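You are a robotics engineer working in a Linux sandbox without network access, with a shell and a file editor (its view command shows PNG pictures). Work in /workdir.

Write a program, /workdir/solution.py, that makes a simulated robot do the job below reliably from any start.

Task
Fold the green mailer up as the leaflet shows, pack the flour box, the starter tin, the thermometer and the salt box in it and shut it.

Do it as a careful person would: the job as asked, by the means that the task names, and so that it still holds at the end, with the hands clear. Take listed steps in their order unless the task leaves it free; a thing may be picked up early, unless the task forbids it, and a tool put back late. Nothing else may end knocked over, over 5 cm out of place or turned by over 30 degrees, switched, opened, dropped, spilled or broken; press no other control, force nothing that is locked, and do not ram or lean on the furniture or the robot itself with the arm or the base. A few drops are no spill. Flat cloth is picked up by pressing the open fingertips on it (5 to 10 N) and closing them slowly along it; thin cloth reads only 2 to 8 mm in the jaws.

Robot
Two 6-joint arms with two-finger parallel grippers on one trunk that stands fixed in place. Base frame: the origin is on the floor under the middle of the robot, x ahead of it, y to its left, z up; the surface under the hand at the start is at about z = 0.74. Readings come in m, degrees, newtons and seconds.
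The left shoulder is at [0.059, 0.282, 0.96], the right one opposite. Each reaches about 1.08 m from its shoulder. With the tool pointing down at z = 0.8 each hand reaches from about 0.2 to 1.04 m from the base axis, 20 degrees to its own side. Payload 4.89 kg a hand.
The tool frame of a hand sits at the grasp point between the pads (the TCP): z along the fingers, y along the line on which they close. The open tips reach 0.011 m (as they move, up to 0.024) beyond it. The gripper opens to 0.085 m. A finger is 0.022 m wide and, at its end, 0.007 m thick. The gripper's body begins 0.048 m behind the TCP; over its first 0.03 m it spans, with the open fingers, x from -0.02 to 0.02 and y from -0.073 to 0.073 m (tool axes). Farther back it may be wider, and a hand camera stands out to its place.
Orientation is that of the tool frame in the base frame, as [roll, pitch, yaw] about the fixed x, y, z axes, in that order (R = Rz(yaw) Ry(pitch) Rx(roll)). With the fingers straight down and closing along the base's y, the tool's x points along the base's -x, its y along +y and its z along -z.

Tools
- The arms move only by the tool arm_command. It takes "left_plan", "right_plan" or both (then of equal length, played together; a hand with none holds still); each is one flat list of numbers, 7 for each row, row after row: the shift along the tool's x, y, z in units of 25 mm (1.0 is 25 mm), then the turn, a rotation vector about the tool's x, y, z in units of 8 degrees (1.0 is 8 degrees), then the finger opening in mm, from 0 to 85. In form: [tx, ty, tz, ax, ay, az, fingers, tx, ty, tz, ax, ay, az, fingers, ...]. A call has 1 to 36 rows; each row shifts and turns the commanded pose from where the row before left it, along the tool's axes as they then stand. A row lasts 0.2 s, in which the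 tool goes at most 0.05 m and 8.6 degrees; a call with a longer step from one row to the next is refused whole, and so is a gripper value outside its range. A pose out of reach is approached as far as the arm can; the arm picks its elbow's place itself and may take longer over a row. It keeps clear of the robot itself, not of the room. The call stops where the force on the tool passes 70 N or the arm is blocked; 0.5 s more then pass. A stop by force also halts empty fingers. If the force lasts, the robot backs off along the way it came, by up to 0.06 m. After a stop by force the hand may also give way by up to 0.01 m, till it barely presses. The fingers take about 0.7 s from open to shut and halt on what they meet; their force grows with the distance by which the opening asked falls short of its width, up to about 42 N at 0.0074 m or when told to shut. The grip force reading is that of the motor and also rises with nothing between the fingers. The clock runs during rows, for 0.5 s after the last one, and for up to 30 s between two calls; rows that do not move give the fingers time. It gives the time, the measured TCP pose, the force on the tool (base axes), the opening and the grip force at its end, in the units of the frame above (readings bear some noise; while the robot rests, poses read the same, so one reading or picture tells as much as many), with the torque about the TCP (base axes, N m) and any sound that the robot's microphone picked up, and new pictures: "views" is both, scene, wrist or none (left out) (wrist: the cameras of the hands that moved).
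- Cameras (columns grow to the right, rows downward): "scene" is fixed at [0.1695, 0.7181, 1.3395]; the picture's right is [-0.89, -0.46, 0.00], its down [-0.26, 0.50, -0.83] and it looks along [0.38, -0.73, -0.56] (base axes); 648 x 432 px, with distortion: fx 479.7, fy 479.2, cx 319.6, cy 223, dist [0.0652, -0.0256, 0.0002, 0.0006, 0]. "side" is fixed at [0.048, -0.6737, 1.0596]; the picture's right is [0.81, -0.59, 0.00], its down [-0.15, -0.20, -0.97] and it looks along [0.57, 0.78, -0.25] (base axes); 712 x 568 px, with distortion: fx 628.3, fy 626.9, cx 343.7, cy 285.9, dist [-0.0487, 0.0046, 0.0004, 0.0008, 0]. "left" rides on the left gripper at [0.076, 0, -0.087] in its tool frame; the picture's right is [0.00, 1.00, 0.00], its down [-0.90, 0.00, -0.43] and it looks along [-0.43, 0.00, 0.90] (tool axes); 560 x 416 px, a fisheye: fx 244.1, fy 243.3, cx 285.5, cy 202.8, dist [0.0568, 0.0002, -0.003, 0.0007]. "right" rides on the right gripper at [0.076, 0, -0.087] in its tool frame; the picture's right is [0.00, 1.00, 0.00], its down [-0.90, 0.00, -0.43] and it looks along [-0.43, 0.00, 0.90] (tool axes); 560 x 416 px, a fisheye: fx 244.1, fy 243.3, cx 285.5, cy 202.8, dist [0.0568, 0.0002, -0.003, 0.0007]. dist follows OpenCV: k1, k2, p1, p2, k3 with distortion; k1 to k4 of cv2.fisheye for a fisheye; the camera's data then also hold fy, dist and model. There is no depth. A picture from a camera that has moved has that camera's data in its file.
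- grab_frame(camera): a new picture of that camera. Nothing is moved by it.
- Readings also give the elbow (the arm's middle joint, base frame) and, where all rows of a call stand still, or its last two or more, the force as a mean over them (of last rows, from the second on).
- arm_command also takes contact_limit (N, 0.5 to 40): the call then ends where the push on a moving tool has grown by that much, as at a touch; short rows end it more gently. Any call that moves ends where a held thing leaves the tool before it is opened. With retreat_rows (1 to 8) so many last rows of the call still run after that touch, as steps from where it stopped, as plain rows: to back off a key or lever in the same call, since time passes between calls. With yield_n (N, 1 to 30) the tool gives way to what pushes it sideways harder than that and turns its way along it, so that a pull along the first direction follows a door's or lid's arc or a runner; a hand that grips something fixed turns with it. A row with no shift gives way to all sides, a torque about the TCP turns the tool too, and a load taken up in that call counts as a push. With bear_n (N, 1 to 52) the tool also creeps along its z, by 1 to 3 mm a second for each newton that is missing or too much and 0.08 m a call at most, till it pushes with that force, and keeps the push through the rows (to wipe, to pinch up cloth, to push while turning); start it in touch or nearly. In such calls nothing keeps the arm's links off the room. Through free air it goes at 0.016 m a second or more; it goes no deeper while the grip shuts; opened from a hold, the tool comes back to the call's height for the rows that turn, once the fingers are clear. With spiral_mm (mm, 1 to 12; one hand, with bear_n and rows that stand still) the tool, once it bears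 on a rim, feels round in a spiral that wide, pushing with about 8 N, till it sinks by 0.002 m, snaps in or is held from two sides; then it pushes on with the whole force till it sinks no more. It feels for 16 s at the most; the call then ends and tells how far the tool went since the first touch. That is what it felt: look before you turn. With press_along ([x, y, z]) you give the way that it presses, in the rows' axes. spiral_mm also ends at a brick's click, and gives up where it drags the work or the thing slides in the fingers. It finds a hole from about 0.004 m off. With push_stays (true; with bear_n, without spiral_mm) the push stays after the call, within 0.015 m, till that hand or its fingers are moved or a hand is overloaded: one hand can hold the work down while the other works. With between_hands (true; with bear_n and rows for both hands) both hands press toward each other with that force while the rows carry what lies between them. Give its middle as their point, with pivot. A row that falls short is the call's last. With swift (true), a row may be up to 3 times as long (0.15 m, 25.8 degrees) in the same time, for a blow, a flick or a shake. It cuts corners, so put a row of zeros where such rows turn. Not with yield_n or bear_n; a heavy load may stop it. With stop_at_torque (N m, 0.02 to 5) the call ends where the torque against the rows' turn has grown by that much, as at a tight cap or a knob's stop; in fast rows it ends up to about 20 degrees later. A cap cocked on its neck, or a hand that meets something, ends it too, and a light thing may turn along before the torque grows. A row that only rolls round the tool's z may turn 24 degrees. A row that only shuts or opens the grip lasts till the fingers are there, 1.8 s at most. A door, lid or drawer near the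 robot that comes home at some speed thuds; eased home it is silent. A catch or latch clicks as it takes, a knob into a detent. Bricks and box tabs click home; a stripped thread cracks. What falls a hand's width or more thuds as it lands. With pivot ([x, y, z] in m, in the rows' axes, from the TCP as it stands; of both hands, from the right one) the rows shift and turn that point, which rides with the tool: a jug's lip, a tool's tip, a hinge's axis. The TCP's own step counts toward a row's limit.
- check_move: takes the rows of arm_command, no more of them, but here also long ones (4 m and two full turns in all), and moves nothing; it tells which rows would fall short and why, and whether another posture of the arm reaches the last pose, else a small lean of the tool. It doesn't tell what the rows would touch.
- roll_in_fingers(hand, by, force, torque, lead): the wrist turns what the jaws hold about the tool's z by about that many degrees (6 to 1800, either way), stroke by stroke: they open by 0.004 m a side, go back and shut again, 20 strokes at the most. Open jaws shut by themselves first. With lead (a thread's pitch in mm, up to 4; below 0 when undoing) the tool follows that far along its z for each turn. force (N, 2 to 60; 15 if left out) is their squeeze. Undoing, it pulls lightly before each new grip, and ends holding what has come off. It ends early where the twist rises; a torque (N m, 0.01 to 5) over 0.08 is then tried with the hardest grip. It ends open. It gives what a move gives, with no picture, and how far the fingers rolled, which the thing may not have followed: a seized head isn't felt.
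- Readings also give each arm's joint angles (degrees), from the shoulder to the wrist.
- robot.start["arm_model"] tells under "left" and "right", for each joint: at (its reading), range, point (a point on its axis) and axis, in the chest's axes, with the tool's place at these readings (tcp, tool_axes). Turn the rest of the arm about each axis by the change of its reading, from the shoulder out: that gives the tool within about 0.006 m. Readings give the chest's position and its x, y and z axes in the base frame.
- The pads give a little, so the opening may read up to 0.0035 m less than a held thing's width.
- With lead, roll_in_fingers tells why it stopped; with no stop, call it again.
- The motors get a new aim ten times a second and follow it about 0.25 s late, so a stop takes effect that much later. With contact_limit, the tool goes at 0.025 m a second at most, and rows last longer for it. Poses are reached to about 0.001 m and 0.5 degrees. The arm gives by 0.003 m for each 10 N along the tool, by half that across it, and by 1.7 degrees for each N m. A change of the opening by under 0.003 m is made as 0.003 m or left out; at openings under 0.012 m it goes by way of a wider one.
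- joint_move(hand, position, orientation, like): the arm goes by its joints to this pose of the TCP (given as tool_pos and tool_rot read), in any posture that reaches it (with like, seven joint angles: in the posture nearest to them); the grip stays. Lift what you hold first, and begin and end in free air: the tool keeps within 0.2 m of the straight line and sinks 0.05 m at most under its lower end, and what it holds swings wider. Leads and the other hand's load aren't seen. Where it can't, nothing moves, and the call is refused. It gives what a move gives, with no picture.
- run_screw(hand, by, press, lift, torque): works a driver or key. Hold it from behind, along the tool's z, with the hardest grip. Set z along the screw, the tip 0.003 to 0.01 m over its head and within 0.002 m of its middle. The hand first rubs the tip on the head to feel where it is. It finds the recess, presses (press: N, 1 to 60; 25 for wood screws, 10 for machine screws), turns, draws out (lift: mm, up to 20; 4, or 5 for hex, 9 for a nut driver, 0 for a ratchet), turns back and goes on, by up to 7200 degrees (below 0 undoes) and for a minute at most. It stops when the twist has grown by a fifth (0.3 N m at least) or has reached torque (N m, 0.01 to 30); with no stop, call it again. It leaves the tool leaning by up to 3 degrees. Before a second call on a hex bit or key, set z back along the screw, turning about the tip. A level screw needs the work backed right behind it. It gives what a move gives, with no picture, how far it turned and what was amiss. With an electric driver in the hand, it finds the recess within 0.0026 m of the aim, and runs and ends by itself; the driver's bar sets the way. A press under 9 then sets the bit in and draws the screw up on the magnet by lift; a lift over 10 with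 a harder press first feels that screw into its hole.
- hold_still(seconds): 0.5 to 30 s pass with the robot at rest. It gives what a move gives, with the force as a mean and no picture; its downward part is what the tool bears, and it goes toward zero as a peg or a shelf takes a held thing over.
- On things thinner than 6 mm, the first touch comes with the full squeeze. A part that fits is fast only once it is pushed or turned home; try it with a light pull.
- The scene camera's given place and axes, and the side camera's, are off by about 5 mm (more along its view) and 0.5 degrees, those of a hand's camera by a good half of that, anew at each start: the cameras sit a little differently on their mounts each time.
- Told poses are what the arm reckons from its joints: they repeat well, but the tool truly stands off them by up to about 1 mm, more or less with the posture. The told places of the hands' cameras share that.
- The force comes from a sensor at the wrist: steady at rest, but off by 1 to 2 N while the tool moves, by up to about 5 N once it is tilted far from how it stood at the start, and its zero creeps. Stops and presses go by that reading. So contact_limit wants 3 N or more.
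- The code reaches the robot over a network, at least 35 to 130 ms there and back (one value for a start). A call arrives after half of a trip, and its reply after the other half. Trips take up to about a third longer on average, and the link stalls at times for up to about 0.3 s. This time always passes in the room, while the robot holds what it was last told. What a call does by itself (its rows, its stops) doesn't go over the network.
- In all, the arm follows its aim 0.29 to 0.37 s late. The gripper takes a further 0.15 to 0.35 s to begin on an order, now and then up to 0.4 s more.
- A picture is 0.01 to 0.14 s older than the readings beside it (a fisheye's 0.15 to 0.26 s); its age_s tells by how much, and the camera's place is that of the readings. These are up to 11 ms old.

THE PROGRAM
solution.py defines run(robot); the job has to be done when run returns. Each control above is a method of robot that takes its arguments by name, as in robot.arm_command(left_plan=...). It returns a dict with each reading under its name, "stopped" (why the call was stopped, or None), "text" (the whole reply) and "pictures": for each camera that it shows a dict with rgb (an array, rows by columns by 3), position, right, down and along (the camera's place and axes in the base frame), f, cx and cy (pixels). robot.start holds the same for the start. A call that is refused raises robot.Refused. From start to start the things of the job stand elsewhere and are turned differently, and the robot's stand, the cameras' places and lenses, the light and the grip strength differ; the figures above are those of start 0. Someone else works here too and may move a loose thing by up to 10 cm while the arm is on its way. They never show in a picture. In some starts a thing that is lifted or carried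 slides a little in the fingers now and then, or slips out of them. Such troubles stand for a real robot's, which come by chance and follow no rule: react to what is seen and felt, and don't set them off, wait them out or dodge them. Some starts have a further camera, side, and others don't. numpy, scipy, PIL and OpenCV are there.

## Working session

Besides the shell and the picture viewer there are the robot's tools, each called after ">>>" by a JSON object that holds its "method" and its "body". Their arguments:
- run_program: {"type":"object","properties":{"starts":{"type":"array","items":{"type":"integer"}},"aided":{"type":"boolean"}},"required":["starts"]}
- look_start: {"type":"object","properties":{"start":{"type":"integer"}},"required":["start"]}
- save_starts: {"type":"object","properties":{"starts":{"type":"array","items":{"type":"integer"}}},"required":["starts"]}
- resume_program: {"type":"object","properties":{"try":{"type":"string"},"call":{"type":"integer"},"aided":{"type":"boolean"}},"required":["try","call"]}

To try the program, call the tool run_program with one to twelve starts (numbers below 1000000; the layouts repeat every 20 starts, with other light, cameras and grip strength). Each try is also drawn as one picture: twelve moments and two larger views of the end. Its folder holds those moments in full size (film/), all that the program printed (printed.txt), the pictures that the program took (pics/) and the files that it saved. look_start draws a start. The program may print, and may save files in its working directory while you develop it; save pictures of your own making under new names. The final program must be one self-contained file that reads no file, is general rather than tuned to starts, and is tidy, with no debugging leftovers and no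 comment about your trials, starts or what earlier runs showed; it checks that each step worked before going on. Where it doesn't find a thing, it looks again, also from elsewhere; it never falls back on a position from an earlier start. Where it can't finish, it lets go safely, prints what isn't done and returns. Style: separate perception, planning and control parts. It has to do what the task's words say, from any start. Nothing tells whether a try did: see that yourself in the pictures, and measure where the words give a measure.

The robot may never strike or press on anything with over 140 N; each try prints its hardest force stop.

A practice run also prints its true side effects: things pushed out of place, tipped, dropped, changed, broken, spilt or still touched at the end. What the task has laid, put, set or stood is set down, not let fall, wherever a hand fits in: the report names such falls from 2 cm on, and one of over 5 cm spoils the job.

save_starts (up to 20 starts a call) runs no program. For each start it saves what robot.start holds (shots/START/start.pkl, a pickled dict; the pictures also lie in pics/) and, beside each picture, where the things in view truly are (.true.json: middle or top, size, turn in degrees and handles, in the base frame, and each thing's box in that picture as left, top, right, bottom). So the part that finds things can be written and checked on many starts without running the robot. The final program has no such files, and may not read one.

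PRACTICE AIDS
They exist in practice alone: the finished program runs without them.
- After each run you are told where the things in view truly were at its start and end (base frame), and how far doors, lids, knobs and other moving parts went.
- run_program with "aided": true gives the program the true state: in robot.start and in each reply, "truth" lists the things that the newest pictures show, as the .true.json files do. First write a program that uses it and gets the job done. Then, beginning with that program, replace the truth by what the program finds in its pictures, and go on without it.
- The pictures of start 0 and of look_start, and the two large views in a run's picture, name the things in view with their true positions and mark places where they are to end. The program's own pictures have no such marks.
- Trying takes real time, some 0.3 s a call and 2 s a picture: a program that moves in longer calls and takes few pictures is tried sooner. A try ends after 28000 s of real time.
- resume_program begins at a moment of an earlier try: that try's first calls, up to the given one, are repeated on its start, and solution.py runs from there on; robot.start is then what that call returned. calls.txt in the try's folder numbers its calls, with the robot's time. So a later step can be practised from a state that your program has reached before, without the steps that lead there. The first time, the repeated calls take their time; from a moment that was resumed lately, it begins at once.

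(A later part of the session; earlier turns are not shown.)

```bash
cd /workdir && ./mk; grep -h NOTE runs/084_start404/log.txt | cut -c1-170; grep -h NOTE runs/084_start610/log.txt | cut -c1-170 | head -8; grep -n -B3 -A3 "limit" runs/084_start404/log.txt | grep -v STATE | cut -c1-220; grep -h -A12 "DO.*crease_front" runs/068_start316/log.txt runs/067_start215/log.txt runs/072_start404/log.txt | grep -v STATE | cut -c1-160
```

```text
NOTE 34/2 [-8.3  6.7 34.9] [-3.7  3.5 33.2] 9.1
NOTE 29/2 [-5.8  3.9 28.9] [-2.3  1.6 27.7] 9.4
NOTE 34/1 [-8.   6.1 35. ] [-4.3  2.4 32.9] 8.8
NOTE 34/2 [-7.7  5.9 33.6] [-1.3  2.3 30.9] 11.1
NOTE 29/2 [-5.9  4.2 29.1] [-1.1  1.2 25.8] 10.1
NOTE 34/1 [-7.8  2.7 34.4] [-4.3  2.7 32.7] 12.2
NOTE 34/2 [-7.9  5.6 34. ] the arm was stopped: stopped in row 6 (left hand): the force on the tool passed its limit at 70 N (the readings are from after the stop); the c
NOTE 29/2 [-7.1  5.1 30.5] [-3.1  1.8 28.3] 10.4
NOTE 34/1 [-8.6  3.9 34.3] [-5.2  3.7 34.3] 10.7
NOTE 34/2 [-7.6  6.  33.2] [-4.3  3.2 34.2] 10.2
NOTE 29/2 [-6.3  1.8 30.3] [-2.5  0.8 29.1] 10.1
NOTE 34/1 [-8.   4.3 35.3] [-6.1  3.7 34.7] 9.0
NOTE 34/2 [-7.1  5.4 33.7] [-3.6  3.1 31.9] 9.2
NOTE 29/2 [-5.   4.7 28.7] [-0.7  1.3 27.1] 8.9
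NOTE 34/1 [-9.   4.9 33.9] [-3.2  1.8 31. ] 9.6
NOTE 34/2 [-6.1  2.7 33. ] [-0.8  1.2 31.2] 10.6
NOTE 29/2 [-5.6  4.7 28.2] the arm was stopped: stopped in row 6 (left hand): the force on the tool passed its limit at 70 N (the readings are from after the stop); the c
NOTE 34/1 [-6.4  6.1 33.1] [-2.   3.2 31.4] 13.1
NOTE 34/2 [-6.8  6.2 33.7] [-3.4  4.1 32.4] 11.1
NOTE 29/2 [-5.8  5.8 28.4] [-1.5  2.1 26.7] 7.6
NOTE 34/1 [-7.   4.8 32.8] [-2.8  2.4 31.9] 10.2
NOTE 34/2 [-8.8 -4.2 33. ] [-6.7 -1.1 32.4] 7.4
NOTE 29/2 [-7.5 -3.2 28.1] [-5.  -0.9 29.5] 8.1
NOTE 34/1 [-8.9 -0.9 33. ] [-6.3 -1.9 34.1] 7.6
NOTE 34/2 [-8.7 -3.4 33. ] [-5.8 -0.3 31.8] 7.6
NOTE 29/2 [-8.3 -3.2 30.3] the arm was stopped: stopped in row 6 (right hand): the force on the tool passed its limit at 70 N (the readings are from after the stop); the 
NOTE 34/1 [-8.8 -3.3 33.9] [-5.6 -2.  32.8] 9.6
NOTE 34/2 [-7.8 -3.6 33.5] [-4.8 -2.1 32.6] 9.1
NOTE 29/2 [-6.3 -2.4 28.5] [-3.4 -1.1 27.4] 7.7
31-NOTE 34/1 [-7.8  2.7 34.4] [-4.3  2.7 32.7] 12.2
32-LOOK [123] t195 q [0.99] at 598.1 11.3 19.9 err [ 1.4 -0.1] 0.2 | 
34:   [131]  stopped in row 6 (left hand): the force on the tool passed its limit a
35:NOTE 34/2 [-7.9  5.6 34. ] the arm was stopped: stopped in row 6 (left hand): the force on the tool passed its limit at 70 N (the readings are from after the stop); the commanded pose is now the measured one
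36-LOOK [138] t219 q [0.98] at 600.5 11.3 20.4 err [1.7 0.2] 0.3 | 
38-NOTE 29/2 [-7.1  5.1 30.5] [-3.1  1.8 28.3] 10.4
--
62-NOTE 34/2 [-6.1  2.7 33. ] [-0.8  1.2 31.2] 10.6
63-LOOK [282] t448 q [0.95] at 612.5 13.3 22.5 err [1.7 0.2] 0.4 | 
65:   [290]  stopped in row 6 (left hand): the force on the tool passed its limit a
66:NOTE 29/2 [-5.6  4.7 28.2] the arm was stopped: stopped in row 6 (left hand): the force on the tool passed its limit at 70 N (the readings are from after the stop); the commanded pose is now the measured one
67-LOOK [297] t471 q [0.98] at 614.6 13.3 23.0 err [ 1.5 -0.3] 0.2 | 
69-NOTE 34/1 [-6.4  6.1 33.1] [-2.   3.2 31.4] 13.1
DO [27] crease_front 11.5
     [28] r [ 5.1  1.4 48.2] F[ 0.7 -1.3 -1.2] g85.3
     [29] r [ 5.   0.9 23.5] F[ 0.2 -1.4 -1.6] g85.3
     [30] r [ 5.2  1.3 16.3] F[-7.2 -7.8 33.4] g85.7
     [33] l [-132.8    1.7   30.3] F[-0.4 -0.1 -0.8] g50.3
     [34] l [-132.8    1.8   22.3] F[-0.2 -0.2  0.1] g50.3
   [36]  stopped in row 6 (right hand): the force on the tool passed its limit 
     [36] l [-123.6    2.4   21.7] F[1.2 0.2 0.2] g50.3
FAILED [36] crease_front: the arm was stopped: stopped in row 6 (right hand): the force on the tool passed its limit at 70 N (the readings are from after the st
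     [37] l [-123.5    4.2  111.5] F[-0.2 -0.1  0.4] g50.3
     [38] r [ 6.1  1.8 27.2] F[ 0.5 -1.8 -1.9] g85.3
     [39] r [ 42.6   2.4 117.7] F[ 0.1 -1.3 -2.1] g85.3
     [40] l [-60.9 215.  250.2] F[ 1.3 -1.1 -0.1] g20.4 r [  30.4 -215.1  247.1] F[ 0.1 -1.1 -0.8] g20.1
--
DO [43] crease_front 12.5
     [44] r [ 5.6  0.7 48.7] F[ 0.5 -1.2 -1.2] g85.3
     [45] r [ 5.8  0.7 23. ] F[ 0.5 -1.6 -1.5] g85.3
     [46] r [ 5.8  1.1 16.3] F[-7.5 -8.4 34.3] g85.7
     [49] l [-134.1    1.2   29.9] F[-0.3 -0.2 -0.6] g50.3
     [50] l [-134.     1.    21.7] F[ 0.2 -0.5 -0.4] g50.3
     [52] l [-124.4    1.8   21.8] F[-8.8  2.   0. ] g50.3
     [53] l [-124.1    1.9   21.8] F[-10.7   1.6   0.9] g50.3
     [54] l [-123.4    1.9   21.7] F[-12.5   2.8   1.2] g50.7
     [55] l [-122.    -3.7   25. ] F[-9.2  2.1 -1.8] g49.6
     [56] l [-86.7   0.1  59.8] F[-7.7 -0.1  0.2] g50.3
     [57] l [-133.9   40.7  135.7] F[-3.1  1.5 -0.6] g50.3
     [58] r [ 8.6  1.1 16.6] F[ 4.2 -1.1  8.8] g85.7
--
DO [27] crease_front 11.5
     [28] r [ 5.3 -0.  47.8] F[-0.6 -0.5  0.2] g85.0
     [29] r [ 5.5  0.2 23. ] F[ 0.  -0.9  0.5] g85.0
     [30] r [ 5.8  0.4 15.8] F[-6.1 -5.9 33.3] g85.4
     [33] l [-133.5    1.7   29.7] F[-0.3 -0.5 -0.3] g49.9
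     [34] l [-132.7    2.6   21.5] F[-0.3  0.1  0.6] g49.9
     [36] l [-124.5    2.6   21.7] F[-9.6  0.7  1.3] g49.9
   [37]  stopped in row 1 (right hand): the force on the tool passed its limit 
     [37] l [-123.6    2.9   21.4] F[-0.6 -0.7  2.3] g49.9
FAILED [37] crease_front: the arm was stopped: stopped in row 1 (right hand): the force on the tool passed its limit at 70 N (the readings are from after the st
     [38] l [-122.9    4.2  111.5] F[-0.  -0.4 -0.5] g49.9
     [39] r [ 7.4  0.9 27.4] F[-0.3 -0.5 -0.6] g85.0
     [40] r [ 43.    0.9 117.2] F[-0.5 -1.2  0. ] g85.0
--
DO [44] crease_front 12.5
     [45] r [ 6.1  0.3 46.8] F[-0.1 -0.5  0. ] g85.0
     [46] r [ 5.6  0.2 22.3] F[-0.2 -0.2  0.3] g85.0
     [47] r [ 5.7  0.5 16. ] F[-6.5 -9.2 33.6] g85.4
     [50] l [-133.4    1.1   29.9] F[0.1 0.3 0.2] g49.9
     [51] l [-133.     1.8   21.8] F[ 0.1 -0.5  0.3] g49.9
     [53] l [-124.2    1.6   22.1] F[-10.6   0.5   1.8] g49.9
     [54] l [-123.8    1.7   22. ] F[-12.2  -0.4   4.1] g49.9
     [55] l [-122.5   -3.2   24.8] F[-7.5  1.1 -2.1] g49.5
     [56] l [-88.2   0.4  59.4] F[-6.1  0.2 -0.6] g50.3
     [57] l [-134.    40.7  135.2] F[-1.1  0.3 -0.2] g49.9
     [58] r [ 7.4  0.6 16.4] F[ 2.8 -0.2  6.7] g85.4
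     [59] r [ 42.    0.3 103.1] F[-0.7 -0.8 -0.2] g85.0
--
DO [27] crease_front 11.5
     [28] l [ 5.5 -0.3 48.6] F[ 0.4 -0.6  1.4] g84.8
     [29] l [ 5.7 -0.3 23.6] F[ 0.  -0.5  0.7] g84.8
     [30] l [ 5.5 -0.6 15.5] F[-8.   6.  34.6] g85.7
     [33] r [-132.3   -1.3   29.9] F[ 0.3 -0.1  0.4] g49.6
     [34] r [-132.9   -1.5   21.7] F[ 0.4 -0.3  0.3] g49.6
     [36] r [-124.3   -2.    22.2] F[-9.6 -0.8  4.2] g50.0
     [37] r [-123.6   -1.9   21.9] F[-11.5  -1.8   5.2] g50.0
   [38]  stopped in row 3 (left hand): the force on the tool passed its limit a
     [38] r [-122.4   -1.4   21.5] F[0.  0.1 0. ] g50.0
FAILED [38] crease_front: the arm was stopped: stopped in row 3 (left hand): the force on the tool passed its limit at 70 N (the readings are from after the sto
     [39] r [-121.5   -1.2  111.4] F[0.1 0.3 0.1] g49.6
     [40] l [ 8.9 -1.2 27.5] F[ 0.6 -0.6  0.4] g84.8
--
DO [45] crease_front 12.5
     [46] l [ 6.  -1.  48.7] F[-0.  -0.7  0.6] g85.2
     [47] l [ 6.6 -2.  24.4] F[ 0.1 -0.3  1.4] g85.2
     [48] l [ 6.3 -1.9 15.5] F[-9.8  5.  34. ] g85.7
     [51] r [-134.3   -1.4   30.8] F[ 0.1 -0.3  0.1] g49.6
     [52] r [-134.    -1.1   22. ] F[-0.1 -0.2  0.7] g49.6
     [54] r [-124.6   -1.6   21.4] F[-7.8 -0.4 -0.6] g49.6
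     [55] r [-123.4   -1.9   21.2] F[-11.5  -1.7   2.5] g50.0
     [56] r [-122.9   -1.9   21.2] F[-11.7  -1.8   0.5] g50.0
     [57] r [-122.1    3.6   25. ] F[-9.1 -2.2 -1.8] g49.6
     [58] r [-87.3  -0.2  59.2] F[-2.9  0.6  2. ] g50.0
     [59] r [-134.2  -40.5  135.7] F[ 1.6 -0.8  0.6] g49.6
     [60] l [ 8.4 -1.7 16.2] F[ 2.8 -0.   6.9] g85.7
```

```bash
cd /workdir && ./mk && wc -l solution.py && grep -n "edge_push" src/*.py && diff solution.py old/solution_083.py
```

```text
1484 solution.py
src/control.py:294:            self.go(side, edge_push(side, depth), step=2)
src/plan.py:125:def edge_push(side, depth):
477,480c477,478
<     blue = colour[..., 2]
<     table = cv2.medianBlur(np.uint8(np.clip(blue * 100, 0, 255)), 121) / 100
<     pale = (blue > 1.2 * table) & (blue_over_green > 0.05) & (np.abs(green_over_red - 0.05) < 0.25)
<     return pale | glare | (blue > 1.45 * np.maximum(table, 0.9))
---
>     table = cv2.medianBlur(np.uint8(np.clip(colour[..., 2] * 100, 0, 255)), 121) / 100
>     return glare | (colour[..., 2] > 1.2 * table) & (blue_over_green > 0.05) & (np.abs(green_over_red - 0.05) < 0.25)
516,519c514
<     """The share of these points, taken level with the things' tops, at which the view doesn't show bare table.
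< 
<     Wood that is shaded from the light's sheen looks a good deal yellower than usual.
<     """
---
>     """The share of these points, taken level with the things' tops, at which the view doesn't show bare table."""
521c516
<     return np.mean((np.abs(green_over_red) > 0.15) | (blue_over_green > 0.1) | (blue_over_green < -0.3))
---
>     return np.mean((np.abs(green_over_red) > 0.15) | (np.abs(blue_over_green) > 0.1))
```

>>> {"method": "run_program", "body": {"starts": [618,620,621,622,623,624,625,626,627,628,629]}}

```text
start 618: the program ran to its end; ended at 796 s after 383 calls; force stops 0; side effects: none; picture: runs/085_start618/film.png
truly, at the start (base frame, m): green mailer middle [0.577, -0.027, 0.741], turned -48.0 degrees; flour box middle [0.762, 0.298, 0.748], turned -152.0 degrees; green mailer inside top [0.58, -0.024, 0.743], turned -48.0 degrees; starter tin middle [0.528, 0.289, 0.749], turned 89.0 degrees; thermometer middle [0.701, -0.29, 0.748], turned 23.0 degrees; salt box middle [0.502, -0.243, 0.748], turned 154.0 degrees; green mailer left lid wing middle [0.631, 0.16, 0.741], turned to 0.0 degrees (shut 90.0, open 0.0); green mailer tuck flap middle [0.758, 0.135, 0.741], turned to -0.0 degrees (shut 90.0, open 0.0); green mailer lid middle [0.7, 0.083, 0.741], turned to -0.0 degrees (shut 90.0, open 0.0); warmer lid middle [0.787, 0.48, 0.755], turned -90.0 degrees; green mailer left back ear middle [0.562, 0.112, 0.741], turned to 0.0 degrees (shut 90.0, open 0.0); green mailer right front ear middle [0.592, -0.166, 0.741], turned to -0.0 degrees (shut 90.0, open 0.0); green mailer right inner wall middle [0.702, -0.166, 0.741], turned to 0.0 degrees (shut 90.0, open 0.0); post cap middle [0.517, 0.454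, 0.746], turned -90.0 degrees; green mailer back wall middle [0.639, 0.029, 0.741], turned to -0.0 degrees (shut 90.0, open 0.0); green mailer right wall top middle [0.681, -0.142, 0.741], turned to 0.0 degrees (shut 90.0, open 0.0)
truly, at the end (base frame, m): green mailer middle [0.6, -0.009, 0.741], turned -93.0 degrees; flour box middle [0.599, 0.027, 0.751], turned 177.0 degrees; green mailer inside top [0.604, -0.009, 0.743], turned -93.0 degrees; starter tin middle [0.6, 0.032, 0.769], turned 89.0 degrees; thermometer middle [0.601, -0.039, 0.751], turned -4.0 degrees; salt box middle [0.598, -0.041, 0.768], turned 176.0 degrees; green mailer left wall top middle [0.604, 0.081, 0.799], turned to 93.7 degrees (shut 90.0, open 0.0); green mailer right wall top middle [0.595, -0.099, 0.799], turned to 93.7 degrees (shut 90.0, open 0.0); green mailer left outer wall middle [0.604, 0.085, 0.771], turned to 89.5 degrees (shut 90.0, open 0.0); green mailer right outer wall middle [0.595, -0.102, 0.771], turned to 89.5 degrees (shut 90.0, open 0.0); green mailer left back ear middle [0.634, 0.08, 0.769], turned to 89.5 degrees (shut 90.0, open 0.0); green mailer left lid wing middle [0.605, 0.071, 0.777], turned to 94.7 degrees (shut 90.0, open 0.0); green mailer right back ear middle [0.625, -0.1, 0.769], turned to 89.5 degrees (shut 90.0, open 0.0); green mailer right lid wing middle [0.597, -0.088, 0.777], turned to 97.3 degrees (shut 90.0, open 0.0); green mailer left inner wall middle [0.604, 0.077, 0.771], turned to 85.6 degrees (shut 90.0, open 0.0); green mailer right inner wall middle [0.595, -0.095, 0.771], turned to 85.6 degrees (shut 90.0, open 0.0)
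truly, parts that move: green mailer left lid wing turns from 90 (shut) to 0 (open) degrees: 0 at the start, 0 to 159.4 on the way, 94.7 at the end; green mailer tuck flap turns from 90 (shut) to 0 (open) degrees: -0 at the start, -0 to 99.8 on the way, 88 at the end; green mailer lid turns from 90 (shut) to 0 (open) degrees: -0 at the start, -4.4 to 91.5 on the way, 91.5 at the end; green mailer left back ear turns from 90 (shut) to 0 (open) degrees: 0 at the start, -75.2 to 147.8 on the way, 89.5 at the end; green mailer right front ear turns from 90 (shut) to 0 (open) degrees: -0 at the start, -68.7 to 147.6 on the way, 89.5 at the end; green mailer right inner wall turns from 90 (shut) to 0 (open) degrees: 0 at the start, 0 to 110.2 on the way, 85.6 at the end; green mailer back wall turns from 90 (shut) to 0 (open) degrees: -0 at the start, -0 to 161.4 on the way, 90.4 at the end; green mailer right wall top turns from 90 (shut) to 0 (open) degrees: 0 at the start, -0.9 to 98.5 on the way, 93.7 at the end
The mailer is folded, packed and shut.

start 620: the program ran to its end; ended at 810 s after 393 calls; force stops 0; side effects: none; picture: runs/085_start620/film.png
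truly, at the start (base frame, m): green mailer middle [0.557, -0.039, 0.741], turned -112.0 degrees; flour box middle [0.522, 0.224, 0.748], turned 48.0 degrees; green mailer inside top [0.561, -0.041, 0.743], turned -112.0 degrees; starter tin middle [0.542, 0.39, 0.749], turned -5.0 degrees; thermometer middle [0.464, -0.306, 0.748], turned 125.0 degrees; salt box middle [0.575, -0.299, 0.748], turned -159.0 degrees; green mailer right inner wall middle [0.487, -0.212, 0.741], turned to 0.0 degrees (shut 90.0, open 0.0); green mailer right wall top middle [0.499, -0.183, 0.741], turned to 0.0 degrees (shut 90.0, open 0.0); green mailer right back ear middle [0.59, -0.175, 0.741], turned to 0.0 degrees (shut 90.0, open 0.0); green mailer right outer wall middle [0.511, -0.153, 0.741], turned to -0.0 degrees (shut 90.0, open 0.0); green mailer right lid wing middle [0.671, -0.198, 0.741], turned to 0.0 degrees (shut 90.0, open 0.0); letter o block middle [0.572, -0.465, 0.753], turned -170.0 degrees; green mailer left inner wall middle [0.628, 0.133, 0.741], turned to 0.0 degrees (shut 90.0, open 0.0); green mailer right front ear middle [0.439, -0.113, 0.741], turned to -0.0 degrees (shut 90.0, open 0.0); letter h block middle [0.502, -0.475, 0.753], turned -87.0 degrees; letter s block middle [0.437, -0.47, 0.753], turned -82.0 degrees
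truly, at the end (base frame, m): green mailer middle [0.604, -0.002, 0.741], turned -97.0 degrees; flour box middle [0.609, 0.032, 0.751], turned -8.0 degrees; green mailer inside top [0.608, -0.002, 0.743], turned -97.0 degrees; starter tin middle [0.607, 0.035, 0.769], turned -1.0 degrees; thermometer middle [0.601, -0.034, 0.751], turned 83.0 degrees; salt box middle [0.601, -0.033, 0.768], turned 172.0 degrees; green mailer right wall top middle [0.592, -0.091, 0.799], turned to 93.2 degrees (shut 90.0, open 0.0); green mailer left wall top middle [0.615, 0.087, 0.799], turned to 93.2 degrees (shut 90.0, open 0.0); green mailer right outer wall middle [0.592, -0.095, 0.771], turned to 89.5 degrees (shut 90.0, open 0.0); green mailer right lid wing middle [0.595, -0.081, 0.777], turned to 95.5 degrees (shut 90.0, open 0.0); green mailer left outer wall middle [0.616, 0.091, 0.771], turned to 89.5 degrees (shut 90.0, open 0.0); green mailer right back ear middle [0.622, -0.095, 0.769], turned to 89.5 degrees (shut 90.0, open 0.0); green mailer left lid wing middle [0.615, 0.078, 0.777], turned to 94.2 degrees (shut 90.0, open 0.0); green mailer left back ear middle [0.645, 0.083, 0.769], turned to 89.5 degrees (shut 90.0, open 0.0); green mailer right inner wall middle [0.592, -0.088, 0.771], turned to 86.0 degrees (shut 90.0, open 0.0); green mailer left inner wall middle [0.615, 0.084, 0.771], turned to 86.1 degrees (shut 90.0, open 0.0)
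truly, parts that move: green mailer right inner wall turns from 90 (shut) to 0 (open) degrees: 0 at the start, 0 to 109.4 on the way, 86 at the end; green mailer right wall top turns from 90 (shut) to 0 (open) degrees: 0 at the start, 0 to 99.1 on the way, 93.2 at the end; green mailer right back ear turns from 90 (shut) to 0 (open) degrees: 0 at the start, -74 to 151.2 on the way, 89.5 at the end; green mailer right outer wall turns from 90 (shut) to 0 (open) degrees: -0 at the start, -0 to 90.3 on the way, 89.5 at the end; green mailer right lid wing turns from 90 (shut) to 0 (open) degrees: 0 at the start, 0 to 161.4 on the way, 95.5 at the end; green mailer left inner wall turns from 90 (shut) to 0 (open) degrees: 0 at the start, 0 to 109.1 on the way, 86.1 at the end; green mailer right front ear turns from 90 (shut) to 0 (open) degrees: -0 at the start, -67.3 to 150.1 on the way, 89.5 at the end; green mailer left wall top turns from 90 (shut) to 0 (open) degrees: 0 at the start, -0.8 to 98.5 on the way, 93.2 at the end
The mailer is folded, packed and shut.

start 621: the program ran to its end; ended at 778 s after 382 calls; force stops 0; side effects: none; picture: runs/085_start621/film.png
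truly, at the start (base frame, m): green mailer middle [0.541, -0.031, 0.741], turned -55.0 degrees; flour box middle [0.617, 0.242, 0.748], turned 71.0 degrees; green mailer inside top [0.544, -0.029, 0.743], turned -55.0 degrees; starter tin middle [0.411, 0.227, 0.749], turned 147.0 degrees; thermometer middle [0.613, -0.281, 0.748], turned -43.0 degrees; salt box middle [0.431, -0.244, 0.748], turned 23.0 degrees; green mailer right inner wall middle [0.648, -0.184, 0.741], turned to 0.0 degrees (shut 90.0, open 0.0); green mailer right wall top middle [0.629, -0.158, 0.741], turned to 0.0 degrees (shut 90.0, open 0.0); green mailer right outer wall middle [0.611, -0.132, 0.741], turned to -0.0 degrees (shut 90.0, open 0.0); letter o block middle [0.572, -0.415, 0.753], turned -170.0 degrees; green mailer right front ear middle [0.539, -0.171, 0.741], turned to -0.0 degrees (shut 90.0, open 0.0); green mailer right back ear middle [0.673, -0.078, 0.741], turned to 0.0 degrees (shut 90.0, open 0.0); green mailer left lid wing middle [0.617, 0.148, 0.741], turned to 0.0 degrees (shut 90.0, open 0.0); mailer leaflet middle [0.89, 0.103, 0.873], turned -82.0 degrees; letter h block middle [0.502, -0.425, 0.753], turned -87.0 degrees; green mailer tuck flap middle [0.739, 0.108, 0.741], turned to -0.0 degrees (shut 90.0, open 0.0)
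truly, at the end (base frame, m): green mailer middle [0.553, -0.014, 0.741], turned -84.0 degrees; flour box middle [0.551, 0.019, 0.751], turned -174.0 degrees; green mailer inside top [0.557, -0.014, 0.743], turned -84.0 degrees; starter tin middle [0.551, 0.022, 0.769], turned 146.0 degrees; thermometer middle [0.559, -0.045, 0.751], turned -84.0 degrees; salt box middle [0.557, -0.046, 0.768], turned 6.0 degrees; green mailer left wall top middle [0.545, 0.076, 0.799], turned to 93.1 degrees (shut 90.0, open 0.0); green mailer right wall top middle [0.562, -0.104, 0.799], turned to 94.4 degrees (shut 90.0, open 0.0); green mailer left outer wall middle [0.544, 0.079, 0.771], turned to 89.5 degrees (shut 90.0, open 0.0); green mailer right outer wall middle [0.562, -0.107, 0.771], turned to 89.5 degrees (shut 90.0, open 0.0); green mailer left lid wing middle [0.547, 0.066, 0.776], turned to 94.9 degrees (shut 90.0, open 0.0); green mailer left back ear middle [0.575, 0.079, 0.769], turned to 89.5 degrees (shut 90.0, open 0.0); green mailer right back ear middle [0.592, -0.101, 0.769], turned to 89.5 degrees (shut 90.0, open 0.0); green mailer right lid wing middle [0.562, -0.093, 0.777], turned to 96.4 degrees (shut 90.0, open 0.0); green mailer left inner wall middle [0.545, 0.072, 0.771], turned to 86.2 degrees (shut 90.0, open 0.0); green mailer right inner wall middle [0.562, -0.1, 0.77], turned to 84.9 degrees (shut 90.0, open 0.0)
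truly, parts that move: green mailer right inner wall turns from 90 (shut) to 0 (open) degrees: 0 at the start, 0 to 104.3 on the way, 84.9 at the end; green mailer right wall top turns from 90 (shut) to 0 (open) degrees: 0 at the start, -0.8 to 98.1 on the way, 94.4 at the end; green mailer right outer wall turns from 90 (shut) to 0 (open) degrees: -0 at the start, -0 to 90 on the way, 89.5 at the end; green mailer right front ear turns from 90 (shut) to 0 (open) degrees: -0 at the start, -71.4 to 146.2 on the way, 89.5 at the end; green mailer right back ear turns from 90 (shut) to 0 (open) degrees: 0 at the start, -75.2 to 151.5 on the way, 89.5 at the end; green mailer left lid wing turns from 90 (shut) to 0 (open) degrees: 0 at the start, 0 to 159.8 on the way, 94.9 at the end; green mailer tuck flap turns from 90 (shut) to 0 (open) degrees: -0 at the start, -0 to 100.5 on the way, 88 at the end; green mailer left inner wall turns from 90 (shut) to 0 (open) degrees: 0 at the start, 0 to 110.6 on the way, 86.2 at the end
The mailer is folded, packed and shut.

start 622: the program ran to its end; ended at 811 s after 380 calls; force stops 0; side effects: none; picture: runs/085_start622/film.png
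truly, at the start (base frame, m): green mailer middle [0.611, -0.045, 0.741], turned -67.0 degrees; flour box middle [0.587, 0.332, 0.748], turned 40.0 degrees; green mailer inside top [0.615, -0.044, 0.743], turned -67.0 degrees; starter tin middle [0.746, 0.195, 0.749], turned -158.0 degrees; thermometer middle [0.649, -0.324, 0.748], turned -124.0 degrees; salt box middle [0.539, -0.276, 0.748], turned 65.0 degrees; green mailer left inner wall middle [0.538, 0.126, 0.741], turned to 0.0 degrees (shut 90.0, open 0.0); green mailer left wall top middle [0.55, 0.097, 0.741], turned to 0.0 degrees (shut 90.0, open 0.0); green mailer left outer wall middle [0.563, 0.067, 0.741], turned to -0.0 degrees (shut 90.0, open 0.0); green mailer left back ear middle [0.642, 0.091, 0.741], turned to 0.0 degrees (shut 90.0, open 0.0); green mailer left front ear middle [0.491, 0.027, 0.741], turned to -0.0 degrees (shut 90.0, open 0.0); letter o block middle [0.672, -0.465, 0.753], turned -170.0 degrees; green mailer left lid wing middle [0.722, 0.114, 0.741], turned to 0.0 degrees (shut 90.0, open 0.0); green mailer right inner wall middle [0.684, -0.217, 0.741], turned to 0.0 degrees (shut 90.0, open 0.0); letter h block middle [0.602, -0.475, 0.753], turned -87.0 degrees; green mailer right wall top middle [0.672, -0.188, 0.741], turned to 0.0 degrees (shut 90.0, open 0.0)
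truly, at the end (base frame, m): green mailer middle [0.606, -0.006, 0.741], turned -91.0 degrees; flour box middle [0.606, 0.031, 0.751], turned -2.0 degrees; green mailer inside top [0.61, -0.006, 0.743], turned -91.0 degrees; starter tin middle [0.606, 0.035, 0.769], turned -156.0 degrees; thermometer middle [0.609, -0.035, 0.751], turned -91.0 degrees; salt box middle [0.607, -0.036, 0.768], turned -1.0 degrees; green mailer right wall top middle [0.604, -0.096, 0.799], turned to 93.5 degrees (shut 90.0, open 0.0); green mailer left wall top middle [0.608, 0.085, 0.799], turned to 93.0 degrees (shut 90.0, open 0.0); green mailer right outer wall middle [0.604, -0.099, 0.771], turned to 89.5 degrees (shut 90.0, open 0.0); green mailer right back ear middle [0.634, -0.096, 0.769], turned to 89.5 degrees (shut 90.0, open 0.0); green mailer right lid wing middle [0.606, -0.086, 0.777], turned to 95.4 degrees (shut 90.0, open 0.0); green mailer left outer wall middle [0.608, 0.088, 0.771], turned to 89.5 degrees (shut 90.0, open 0.0); green mailer left back ear middle [0.638, 0.084, 0.769], turned to 89.5 degrees (shut 90.0, open 0.0); green mailer left lid wing middle [0.609, 0.075, 0.777], turned to 94.3 degrees (shut 90.0, open 0.0); green mailer right inner wall middle [0.604, -0.092, 0.771], turned to 85.8 degrees (shut 90.0, open 0.0); green mailer left inner wall middle [0.608, 0.081, 0.771], turned to 86.3 degrees (shut 90.0, open 0.0)
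truly, parts that move: green mailer left inner wall turns from 90 (shut) to 0 (open) degrees: 0 at the start, 0 to 110 on the way, 86.3 at the end; green mailer left wall top turns from 90 (shut) to 0 (open) degrees: 0 at the start, 0 to 99 on the way, 93 at the end; green mailer left outer wall turns from 90 (shut) to 0 (open) degrees: -0 at the start, -0 to 89.9 on the way, 89.5 at the end; green mailer left back ear turns from 90 (shut) to 0 (open) degrees: 0 at the start, -72.9 to 149.6 on the way, 89.5 at the end; green mailer left front ear turns from 90 (shut) to 0 (open) degrees: -0 at the start, -68.1 to 150.7 on the way, 89.5 at the end; green mailer left lid wing turns from 90 (shut) to 0 (open) degrees: 0 at the start, 0 to 157.6 on the way, 94.3 at the end; green mailer right inner wall turns from 90 (shut) to 0 (open) degrees: 0 at the start, 0 to 109.5 on the way, 85.8 at the end; green mailer right wall top turns from 90 (shut) to 0 (open) degrees: 0 at the start, -0.9 to 98.2 on the way, 93.5 at the end
The mailer is folded, packed and shut.

start 623: the program ran to its end; ended at 812 s after 385 calls; force stops 0; side effects: none; picture: runs/085_start623/film.png
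truly, at the start (base frame, m): green mailer middle [0.565, 0.069, 0.741], turned -104.0 degrees; flour box middle [0.829, 0.209, 0.748], turned -154.0 degrees; green mailer inside top [0.569, 0.068, 0.743], turned -104.0 degrees; starter tin middle [0.522, 0.322, 0.749], turned -66.0 degrees; thermometer middle [0.686, -0.211, 0.748], turned -141.0 degrees; salt box middle [0.548, -0.249, 0.748], turned -168.0 degrees; green mailer right inner wall middle [0.521, -0.112, 0.741], turned to 0.0 degrees (shut 90.0, open 0.0); green mailer right wall top middle [0.528, -0.081, 0.741], turned to 0.0 degrees (shut 90.0, open 0.0); green mailer right outer wall middle [0.536, -0.05, 0.741], turned to -0.0 degrees (shut 90.0, open 0.0); green mailer right back ear middle [0.617, -0.061, 0.741], turned to 0.0 degrees (shut 90.0, open 0.0); green mailer right front ear middle [0.459, -0.021, 0.741], turned to -0.0 degrees (shut 90.0, open 0.0); green mailer right lid wing middle [0.701, -0.07, 0.741], turned to 0.0 degrees (shut 90.0, open 0.0); green mailer left front ear middle [0.513, 0.199, 0.741], turned to -0.0 degrees (shut 90.0, open 0.0); green mailer back wall middle [0.646, 0.049, 0.741], turned to -0.0 degrees (shut 90.0, open 0.0); green mailer left wall top middle [0.602, 0.22, 0.741], turned to 0.0 degrees (shut 90.0, open 0.0); green mailer left inner wall middle [0.61, 0.251, 0.741], turned to 0.0 degrees (shut 90.0, open 0.0)
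truly, at the end (base frame, m): green mailer middle [0.604, 0.01, 0.741], turned -94.0 degrees; flour box middle [0.606, 0.046, 0.751], turned 176.0 degrees; green mailer inside top [0.608, 0.01, 0.743], turned -94.0 degrees; starter tin middle [0.608, 0.049, 0.769], turned -67.0 degrees; thermometer middle [0.604, -0.021, 0.751], turned 176.0 degrees; salt box middle [0.603, -0.022, 0.768], turned 175.0 degrees; green mailer right wall top middle [0.598, -0.08, 0.799], turned to 92.0 degrees (shut 90.0, open 0.0); green mailer left wall top middle [0.611, 0.1, 0.799], turned to 92.6 degrees (shut 90.0, open 0.0); green mailer right outer wall middle [0.597, -0.083, 0.771], turned to 89.5 degrees (shut 90.0, open 0.0); green mailer right lid wing middle [0.6, -0.07, 0.777], turned to 95.4 degrees (shut 90.0, open 0.0); green mailer right back ear middle [0.628, -0.082, 0.769], turned to 89.5 degrees (shut 90.0, open 0.0); green mailer left outer wall middle [0.611, 0.103, 0.771], turned to 89.5 degrees (shut 90.0, open 0.0); green mailer right inner wall middle [0.598, -0.076, 0.771], turned to 87.3 degrees (shut 90.0, open 0.0); green mailer left back ear middle [0.641, 0.098, 0.769], turned to 89.5 degrees (shut 90.0, open 0.0); green mailer left lid wing middle [0.612, 0.089, 0.777], turned to 96.0 degrees (shut 90.0, open 0.0); green mailer left inner wall middle [0.611, 0.096, 0.771], turned to 86.7 degrees (shut 90.0, open 0.0)
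truly, parts that move: green mailer right inner wall turns from 90 (shut) to 0 (open) degrees: 0 at the start, 0 to 110.5 on the way, 87.3 at the end; green mailer right wall top turns from 90 (shut) to 0 (open) degrees: 0 at the start, 0 to 99.2 on the way, 92 at the end; green mailer right outer wall turns from 90 (shut) to 0 (open) degrees: -0 at the start, -0 to 90.3 on the way, 89.5 at the end; green mailer right back ear turns from 90 (shut) to 0 (open) degrees: 0 at the start, -74.5 to 149 on the way, 89.5 at the end; green mailer right front ear turns from 90 (shut) to 0 (open) degrees: -0 at the start, -67.3 to 151.7 on the way, 89.5 at the end; green mailer right lid wing turns from 90 (shut) to 0 (open) degrees: 0 at the start, 0 to 159.3 on the way, 95.4 at the end; green mailer left front ear turns from 90 (shut) to 0 (open) degrees: -0 at the start, -67.3 to 143.3 on the way, 89.5 at the end; green mailer back wall turns from 90 (shut) to 0 (open) degrees: -0 at the start, -0 to 161.2 on the way, 89.9 at the end
The mailer is folded, packed and shut.

start 624: the program ran to its end; ended at 792 s after 386 calls; force stops 0; side effects: none; picture: runs/085_start624/film.png
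truly, at the start (base frame, m): green mailer middle [0.588, 0.01, 0.741], turned -72.0 degrees; flour box middle [0.642, 0.309, 0.748], turned -124.0 degrees; green mailer inside top [0.592, 0.012, 0.743], turned -72.0 degrees; starter tin middle [0.536, 0.394, 0.749], turned -150.0 degrees; thermometer middle [0.762, -0.197, 0.748], turned -154.0 degrees; salt box middle [0.623, -0.252, 0.748], turned -169.0 degrees; green mailer right inner wall middle [0.646, -0.167, 0.741], turned to 0.0 degrees (shut 90.0, open 0.0); green mailer right wall top middle [0.636, -0.137, 0.741], turned to 0.0 degrees (shut 90.0, open 0.0); green mailer right outer wall middle [0.626, -0.106, 0.741], turned to -0.0 degrees (shut 90.0, open 0.0); green mailer right back ear middle [0.701, -0.073, 0.741], turned to 0.0 degrees (shut 90.0, open 0.0); green mailer left back ear middle [0.631, 0.144, 0.741], turned to 0.0 degrees (shut 90.0, open 0.0); green mailer left inner wall middle [0.531, 0.188, 0.741], turned to 0.0 degrees (shut 90.0, open 0.0); green mailer right front ear middle [0.545, -0.123, 0.741], turned to -0.0 degrees (shut 90.0, open 0.0); green mailer left wall top middle [0.541, 0.158, 0.741], turned to 0.0 degrees (shut 90.0, open 0.0); green mailer left lid wing middle [0.713, 0.159, 0.741], turned to 0.0 degrees (shut 90.0, open 0.0); green mailer right lid wing middle [0.777, -0.037, 0.741], turned to 0.0 degrees (shut 90.0, open 0.0)
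truly, at the end (base frame, m): green mailer middle [0.592, 0.008, 0.741], turned -91.0 degrees; flour box middle [0.592, 0.043, 0.751], turned 179.0 degrees; green mailer inside top [0.596, 0.008, 0.743], turned -91.0 degrees; starter tin middle [0.593, 0.047, 0.769], turned -152.0 degrees; thermometer middle [0.594, -0.023, 0.751], turned 179.0 degrees; salt box middle [0.593, -0.022, 0.768], turned 178.0 degrees; green mailer right wall top middle [0.591, -0.082, 0.799], turned to 93.2 degrees (shut 90.0, open 0.0); green mailer left wall top middle [0.594, 0.098, 0.799], turned to 93.2 degrees (shut 90.0, open 0.0); green mailer right outer wall middle [0.591, -0.086, 0.771], turned to 89.5 degrees (shut 90.0, open 0.0); green mailer right lid wing middle [0.593, -0.072, 0.777], turned to 95.5 degrees (shut 90.0, open 0.0); green mailer left outer wall middle [0.594, 0.101, 0.771], turned to 89.5 degrees (shut 90.0, open 0.0); green mailer right back ear middle [0.621, -0.083, 0.769], turned to 89.5 degrees (shut 90.0, open 0.0); green mailer left lid wing middle [0.595, 0.088, 0.777], turned to 95.9 degrees (shut 90.0, open 0.0); green mailer left back ear middle [0.624, 0.098, 0.769], turned to 89.5 degrees (shut 90.0, open 0.0); green mailer right inner wall middle [0.591, -0.078, 0.771], turned to 86.0 degrees (shut 90.0, open 0.0); green mailer left inner wall middle [0.594, 0.094, 0.771], turned to 86.1 degrees (shut 90.0, open 0.0)
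truly, parts that move: green mailer right inner wall turns from 90 (shut) to 0 (open) degrees: 0 at the start, 0 to 109.8 on the way, 86 at the end; green mailer right wall top turns from 90 (shut) to 0 (open) degrees: 0 at the start, -0.9 to 99.2 on the way, 93.2 at the end; green mailer right outer wall turns from 90 (shut) to 0 (open) degrees: -0 at the start, -0.1 to 90.4 on the way, 89.5 at the end; green mailer right back ear turns from 90 (shut) to 0 (open) degrees: 0 at the start, -75.4 to 153.7 on the way, 89.5 at the end; green mailer left back ear turns from 90 (shut) to 0 (open) degrees: 0 at the start, -75.4 to 147.7 on the way, 89.5 at the end; green mailer left inner wall turns from 90 (shut) to 0 (open) degrees: 0 at the start, 0 to 109.3 on the way, 86.1 at the end; green mailer right front ear turns from 90 (shut) to 0 (open) degrees: -0 at the start, -68.1 to 149.5 on the way, 89.5 at the end; green mailer left wall top turns from 90 (shut) to 0 (open) degrees: 0 at the start, 0 to 98.1 on the way, 93.2 at the end
The mailer is folded, packed and shut.

start 625: the program ran to its end; ended at 814 s after 395 calls; force stops 0; side effects: none; picture: runs/085_start625/film.png
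truly, at the start (base frame, m): green mailer middle [0.472, -0.103, 0.741], turned -120.0 degrees; flour box middle [0.605, 0.179, 0.748], turned -83.0 degrees; green mailer inside top [0.475, -0.105, 0.743], turned -120.0 degrees; starter tin middle [0.5, 0.181, 0.749], turned -81.0 degrees; thermometer middle [0.547, -0.456, 0.748], turned 9.0 degrees; salt box middle [0.404, -0.379, 0.748], turned -89.0 degrees; green mailer left inner wall middle [0.566, 0.058, 0.741], turned to 0.0 degrees (shut 90.0, open 0.0); green mailer left wall top middle [0.55, 0.031, 0.741], turned to 0.0 degrees (shut 90.0, open 0.0); warmer lid middle [0.637, 0.38, 0.755], turned -90.0 degrees; green mailer right lid wing middle [0.562, -0.275, 0.741], turned to 0.0 degrees (shut 90.0, open 0.0); green mailer tuck flap middle [0.681, -0.225, 0.741], turned to -0.0 degrees (shut 90.0, open 0.0); mailer leaflet middle [0.855, -0.211, 0.873], turned -98.0 degrees; green mailer left outer wall middle [0.534, 0.003, 0.741], turned to -0.0 degrees (shut 90.0, open 0.0); green mailer left back ear middle [0.6, -0.046, 0.741], turned to 0.0 degrees (shut 90.0, open 0.0); letter o block middle [0.522, -0.565, 0.753], turned -170.0 degrees; green mailer lid middle [0.614, -0.186, 0.741], turned to -0.0 degrees (shut 90.0, open 0.0)
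truly, at the end (base frame, m): green mailer middle [0.605, -0.003, 0.741], turned -91.0 degrees; flour box middle [0.606, 0.031, 0.751], turned -1.0 degrees; green mailer inside top [0.609, -0.003, 0.743], turned -91.0 degrees; starter tin middle [0.607, 0.035, 0.769], turned -83.0 degrees; thermometer middle [0.605, -0.035, 0.751], turned -1.0 degrees; salt box middle [0.607, -0.035, 0.768], turned 0.0 degrees; green mailer right wall top middle [0.604, -0.093, 0.799], turned to 93.0 degrees (shut 90.0, open 0.0); green mailer left wall top middle [0.606, 0.087, 0.799], turned to 93.4 degrees (shut 90.0, open 0.0); green mailer right outer wall middle [0.604, -0.096, 0.771], turned to 89.5 degrees (shut 90.0, open 0.0); green mailer left outer wall middle [0.606, 0.091, 0.771], turned to 89.5 degrees (shut 90.0, open 0.0); green mailer right back ear middle [0.634, -0.093, 0.769], turned to 89.5 degrees (shut 90.0, open 0.0); green mailer right lid wing middle [0.606, -0.083, 0.777], turned to 95.9 degrees (shut 90.0, open 0.0); green mailer left back ear middle [0.637, 0.087, 0.769], turned to 89.5 degrees (shut 90.0, open 0.0); green mailer left lid wing middle [0.608, 0.077, 0.777], turned to 95.7 degrees (shut 90.0, open 0.0); green mailer right inner wall middle [0.604, -0.089, 0.771], turned to 86.2 degrees (shut 90.0, open 0.0); green mailer left inner wall middle [0.606, 0.083, 0.771], turned to 85.9 degrees (shut 90.0, open 0.0)
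truly, parts that move: green mailer left inner wall turns from 90 (shut) to 0 (open) degrees: 0 at the start, 0 to 109.3 on the way, 85.9 at the end; green mailer left wall top turns from 90 (shut) to 0 (open) degrees: 0 at the start, -0.8 to 98.3 on the way, 93.4 at the end; green mailer right lid wing turns from 90 (shut) to 0 (open) degrees: 0 at the start, 0 to 160 on the way, 95.9 at the end; green mailer tuck flap turns from 90 (shut) to 0 (open) degrees: -0 at the start, -0 to 99.7 on the way, 88 at the end; green mailer left outer wall turns from 90 (shut) to 0 (open) degrees: -0 at the start, -0 to 90 on the way, 89.5 at the end; green mailer left back ear turns from 90 (shut) to 0 (open) degrees: 0 at the start, -74.8 to 151.1 on the way, 89.5 at the end; green mailer lid turns from 90 (shut) to 0 (open) degrees: -0 at the start, -3.9 to 91.5 on the way, 91.5 at the end; green mailer right inner wall turns from 90 (shut) to 0 (open) degrees: 0 at the start, 0 to 108.4 on the way, 86.2 at the end
The mailer is folded, packed and shut.

start 626: the program ran to its end; ended at 897 s after 427 calls; force stops 0; side effects: none; picture: runs/085_start626/film.png
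truly, at the start (base frame, m): green mailer middle [0.443, 0.016, 0.741], turned -86.0 degrees; flour box middle [0.625, 0.364, 0.748], turned -142.0 degrees; green mailer inside top [0.447, 0.016, 0.743], turned -86.0 degrees; starter tin middle [0.515, 0.294, 0.749], turned 5.0 degrees; thermometer middle [0.668, -0.25, 0.748], turned -13.0 degrees; salt box middle [0.661, -0.152, 0.748], turned -171.0 degrees; green mailer right back ear middle [0.533, -0.092, 0.741], turned to 0.0 degrees (shut 90.0, open 0.0); green mailer right wall top middle [0.455, -0.139, 0.741], turned to 0.0 degrees (shut 90.0, open 0.0); green mailer right inner wall middle [0.457, -0.171, 0.741], turned to 0.0 degrees (shut 90.0, open 0.0); green mailer right outer wall middle [0.453, -0.107, 0.741], turned to -0.0 degrees (shut 90.0, open 0.0); green mailer right lid wing middle [0.616, -0.075, 0.741], turned to 0.0 degrees (shut 90.0, open 0.0); green mailer back wall middle [0.526, 0.022, 0.741], turned to -0.0 degrees (shut 90.0, open 0.0); green mailer left inner wall middle [0.43, 0.202, 0.741], turned to 0.0 degrees (shut 90.0, open 0.0); green mailer right front ear middle [0.37, -0.104, 0.741], turned to -0.0 degrees (shut 90.0, open 0.0); green mailer lid middle [0.607, 0.028, 0.741], turned to -0.0 degrees (shut 90.0, open 0.0); green mailer left wall top middle [0.432, 0.17, 0.741], turned to 0.0 degrees (shut 90.0, open 0.0)
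truly, at the end (base frame, m): green mailer middle [0.595, -0.008, 0.741], turned -91.0 degrees; flour box middle [0.594, 0.027, 0.751], turned 179.0 degrees; green mailer inside top [0.599, -0.008, 0.743], turned -91.0 degrees; starter tin middle [0.594, 0.029, 0.769], turned 7.0 degrees; thermometer middle [0.596, -0.04, 0.751], turned -1.0 degrees; salt box middle [0.596, -0.039, 0.768], turned 179.0 degrees; green mailer left wall top middle [0.596, 0.082, 0.799], turned to 93.5 degrees (shut 90.0, open 0.0); green mailer right wall top middle [0.593, -0.098, 0.799], turned to 93.4 degrees (shut 90.0, open 0.0); green mailer left outer wall middle [0.596, 0.086, 0.771], turned to 89.5 degrees (shut 90.0, open 0.0); green mailer right outer wall middle [0.593, -0.101, 0.771], turned to 89.5 degrees (shut 90.0, open 0.0); green mailer left back ear middle [0.626, 0.082, 0.769], turned to 89.5 degrees (shut 90.0, open 0.0); green mailer left lid wing middle [0.597, 0.072, 0.777], turned to 96.1 degrees (shut 90.0, open 0.0); green mailer right back ear middle [0.624, -0.098, 0.769], turned to 89.5 degrees (shut 90.0, open 0.0); green mailer right lid wing middle [0.595, -0.088, 0.777], turned to 96.2 degrees (shut 90.0, open 0.0); green mailer left inner wall middle [0.596, 0.079, 0.771], turned to 85.7 degrees (shut 90.0, open 0.0); green mailer right inner wall middle [0.593, -0.094, 0.771], turned to 85.9 degrees (shut 90.0, open 0.0)
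truly, parts that move: green mailer right back ear turns from 90 (shut) to 0 (open) degrees: 0 at the start, -75 to 150.6 on the way, 89.5 at the end; green mailer right wall top turns from 90 (shut) to 0 (open) degrees: 0 at the start, -0.9 to 98.2 on the way, 93.4 at the end; green mailer right inner wall turns from 90 (shut) to 0 (open) degrees: 0 at the start, 0 to 109.6 on the way, 85.9 at the end; green mailer right outer wall turns from 90 (shut) to 0 (open) degrees: -0 at the start, -0 to 89.9 on the way, 89.5 at the end; green mailer right lid wing turns from 90 (shut) to 0 (open) degrees: 0 at the start, 0 to 160.6 on the way, 96.2 at the end; green mailer back wall turns from 90 (shut) to 0 (open) degrees: -0 at the start, -0 to 161.3 on the way, 90 at the end; green mailer left inner wall turns from 90 (shut) to 0 (open) degrees: 0 at the start, 0 to 109.1 on the way, 85.7 at the end; green mailer right front ear turns from 90 (shut) to 0 (open) degrees: -0 at the start, -68.2 to 148.6 on the way, 89.5 at the end
Setback while trying to pack the salt box: the salt box stands too close to the mailer.
The mailer is folded, packed and shut.

start 627: the program ran to its end; ended at 817 s after 409 calls; force stops 0; side effects: none; picture: runs/085_start627/film.png
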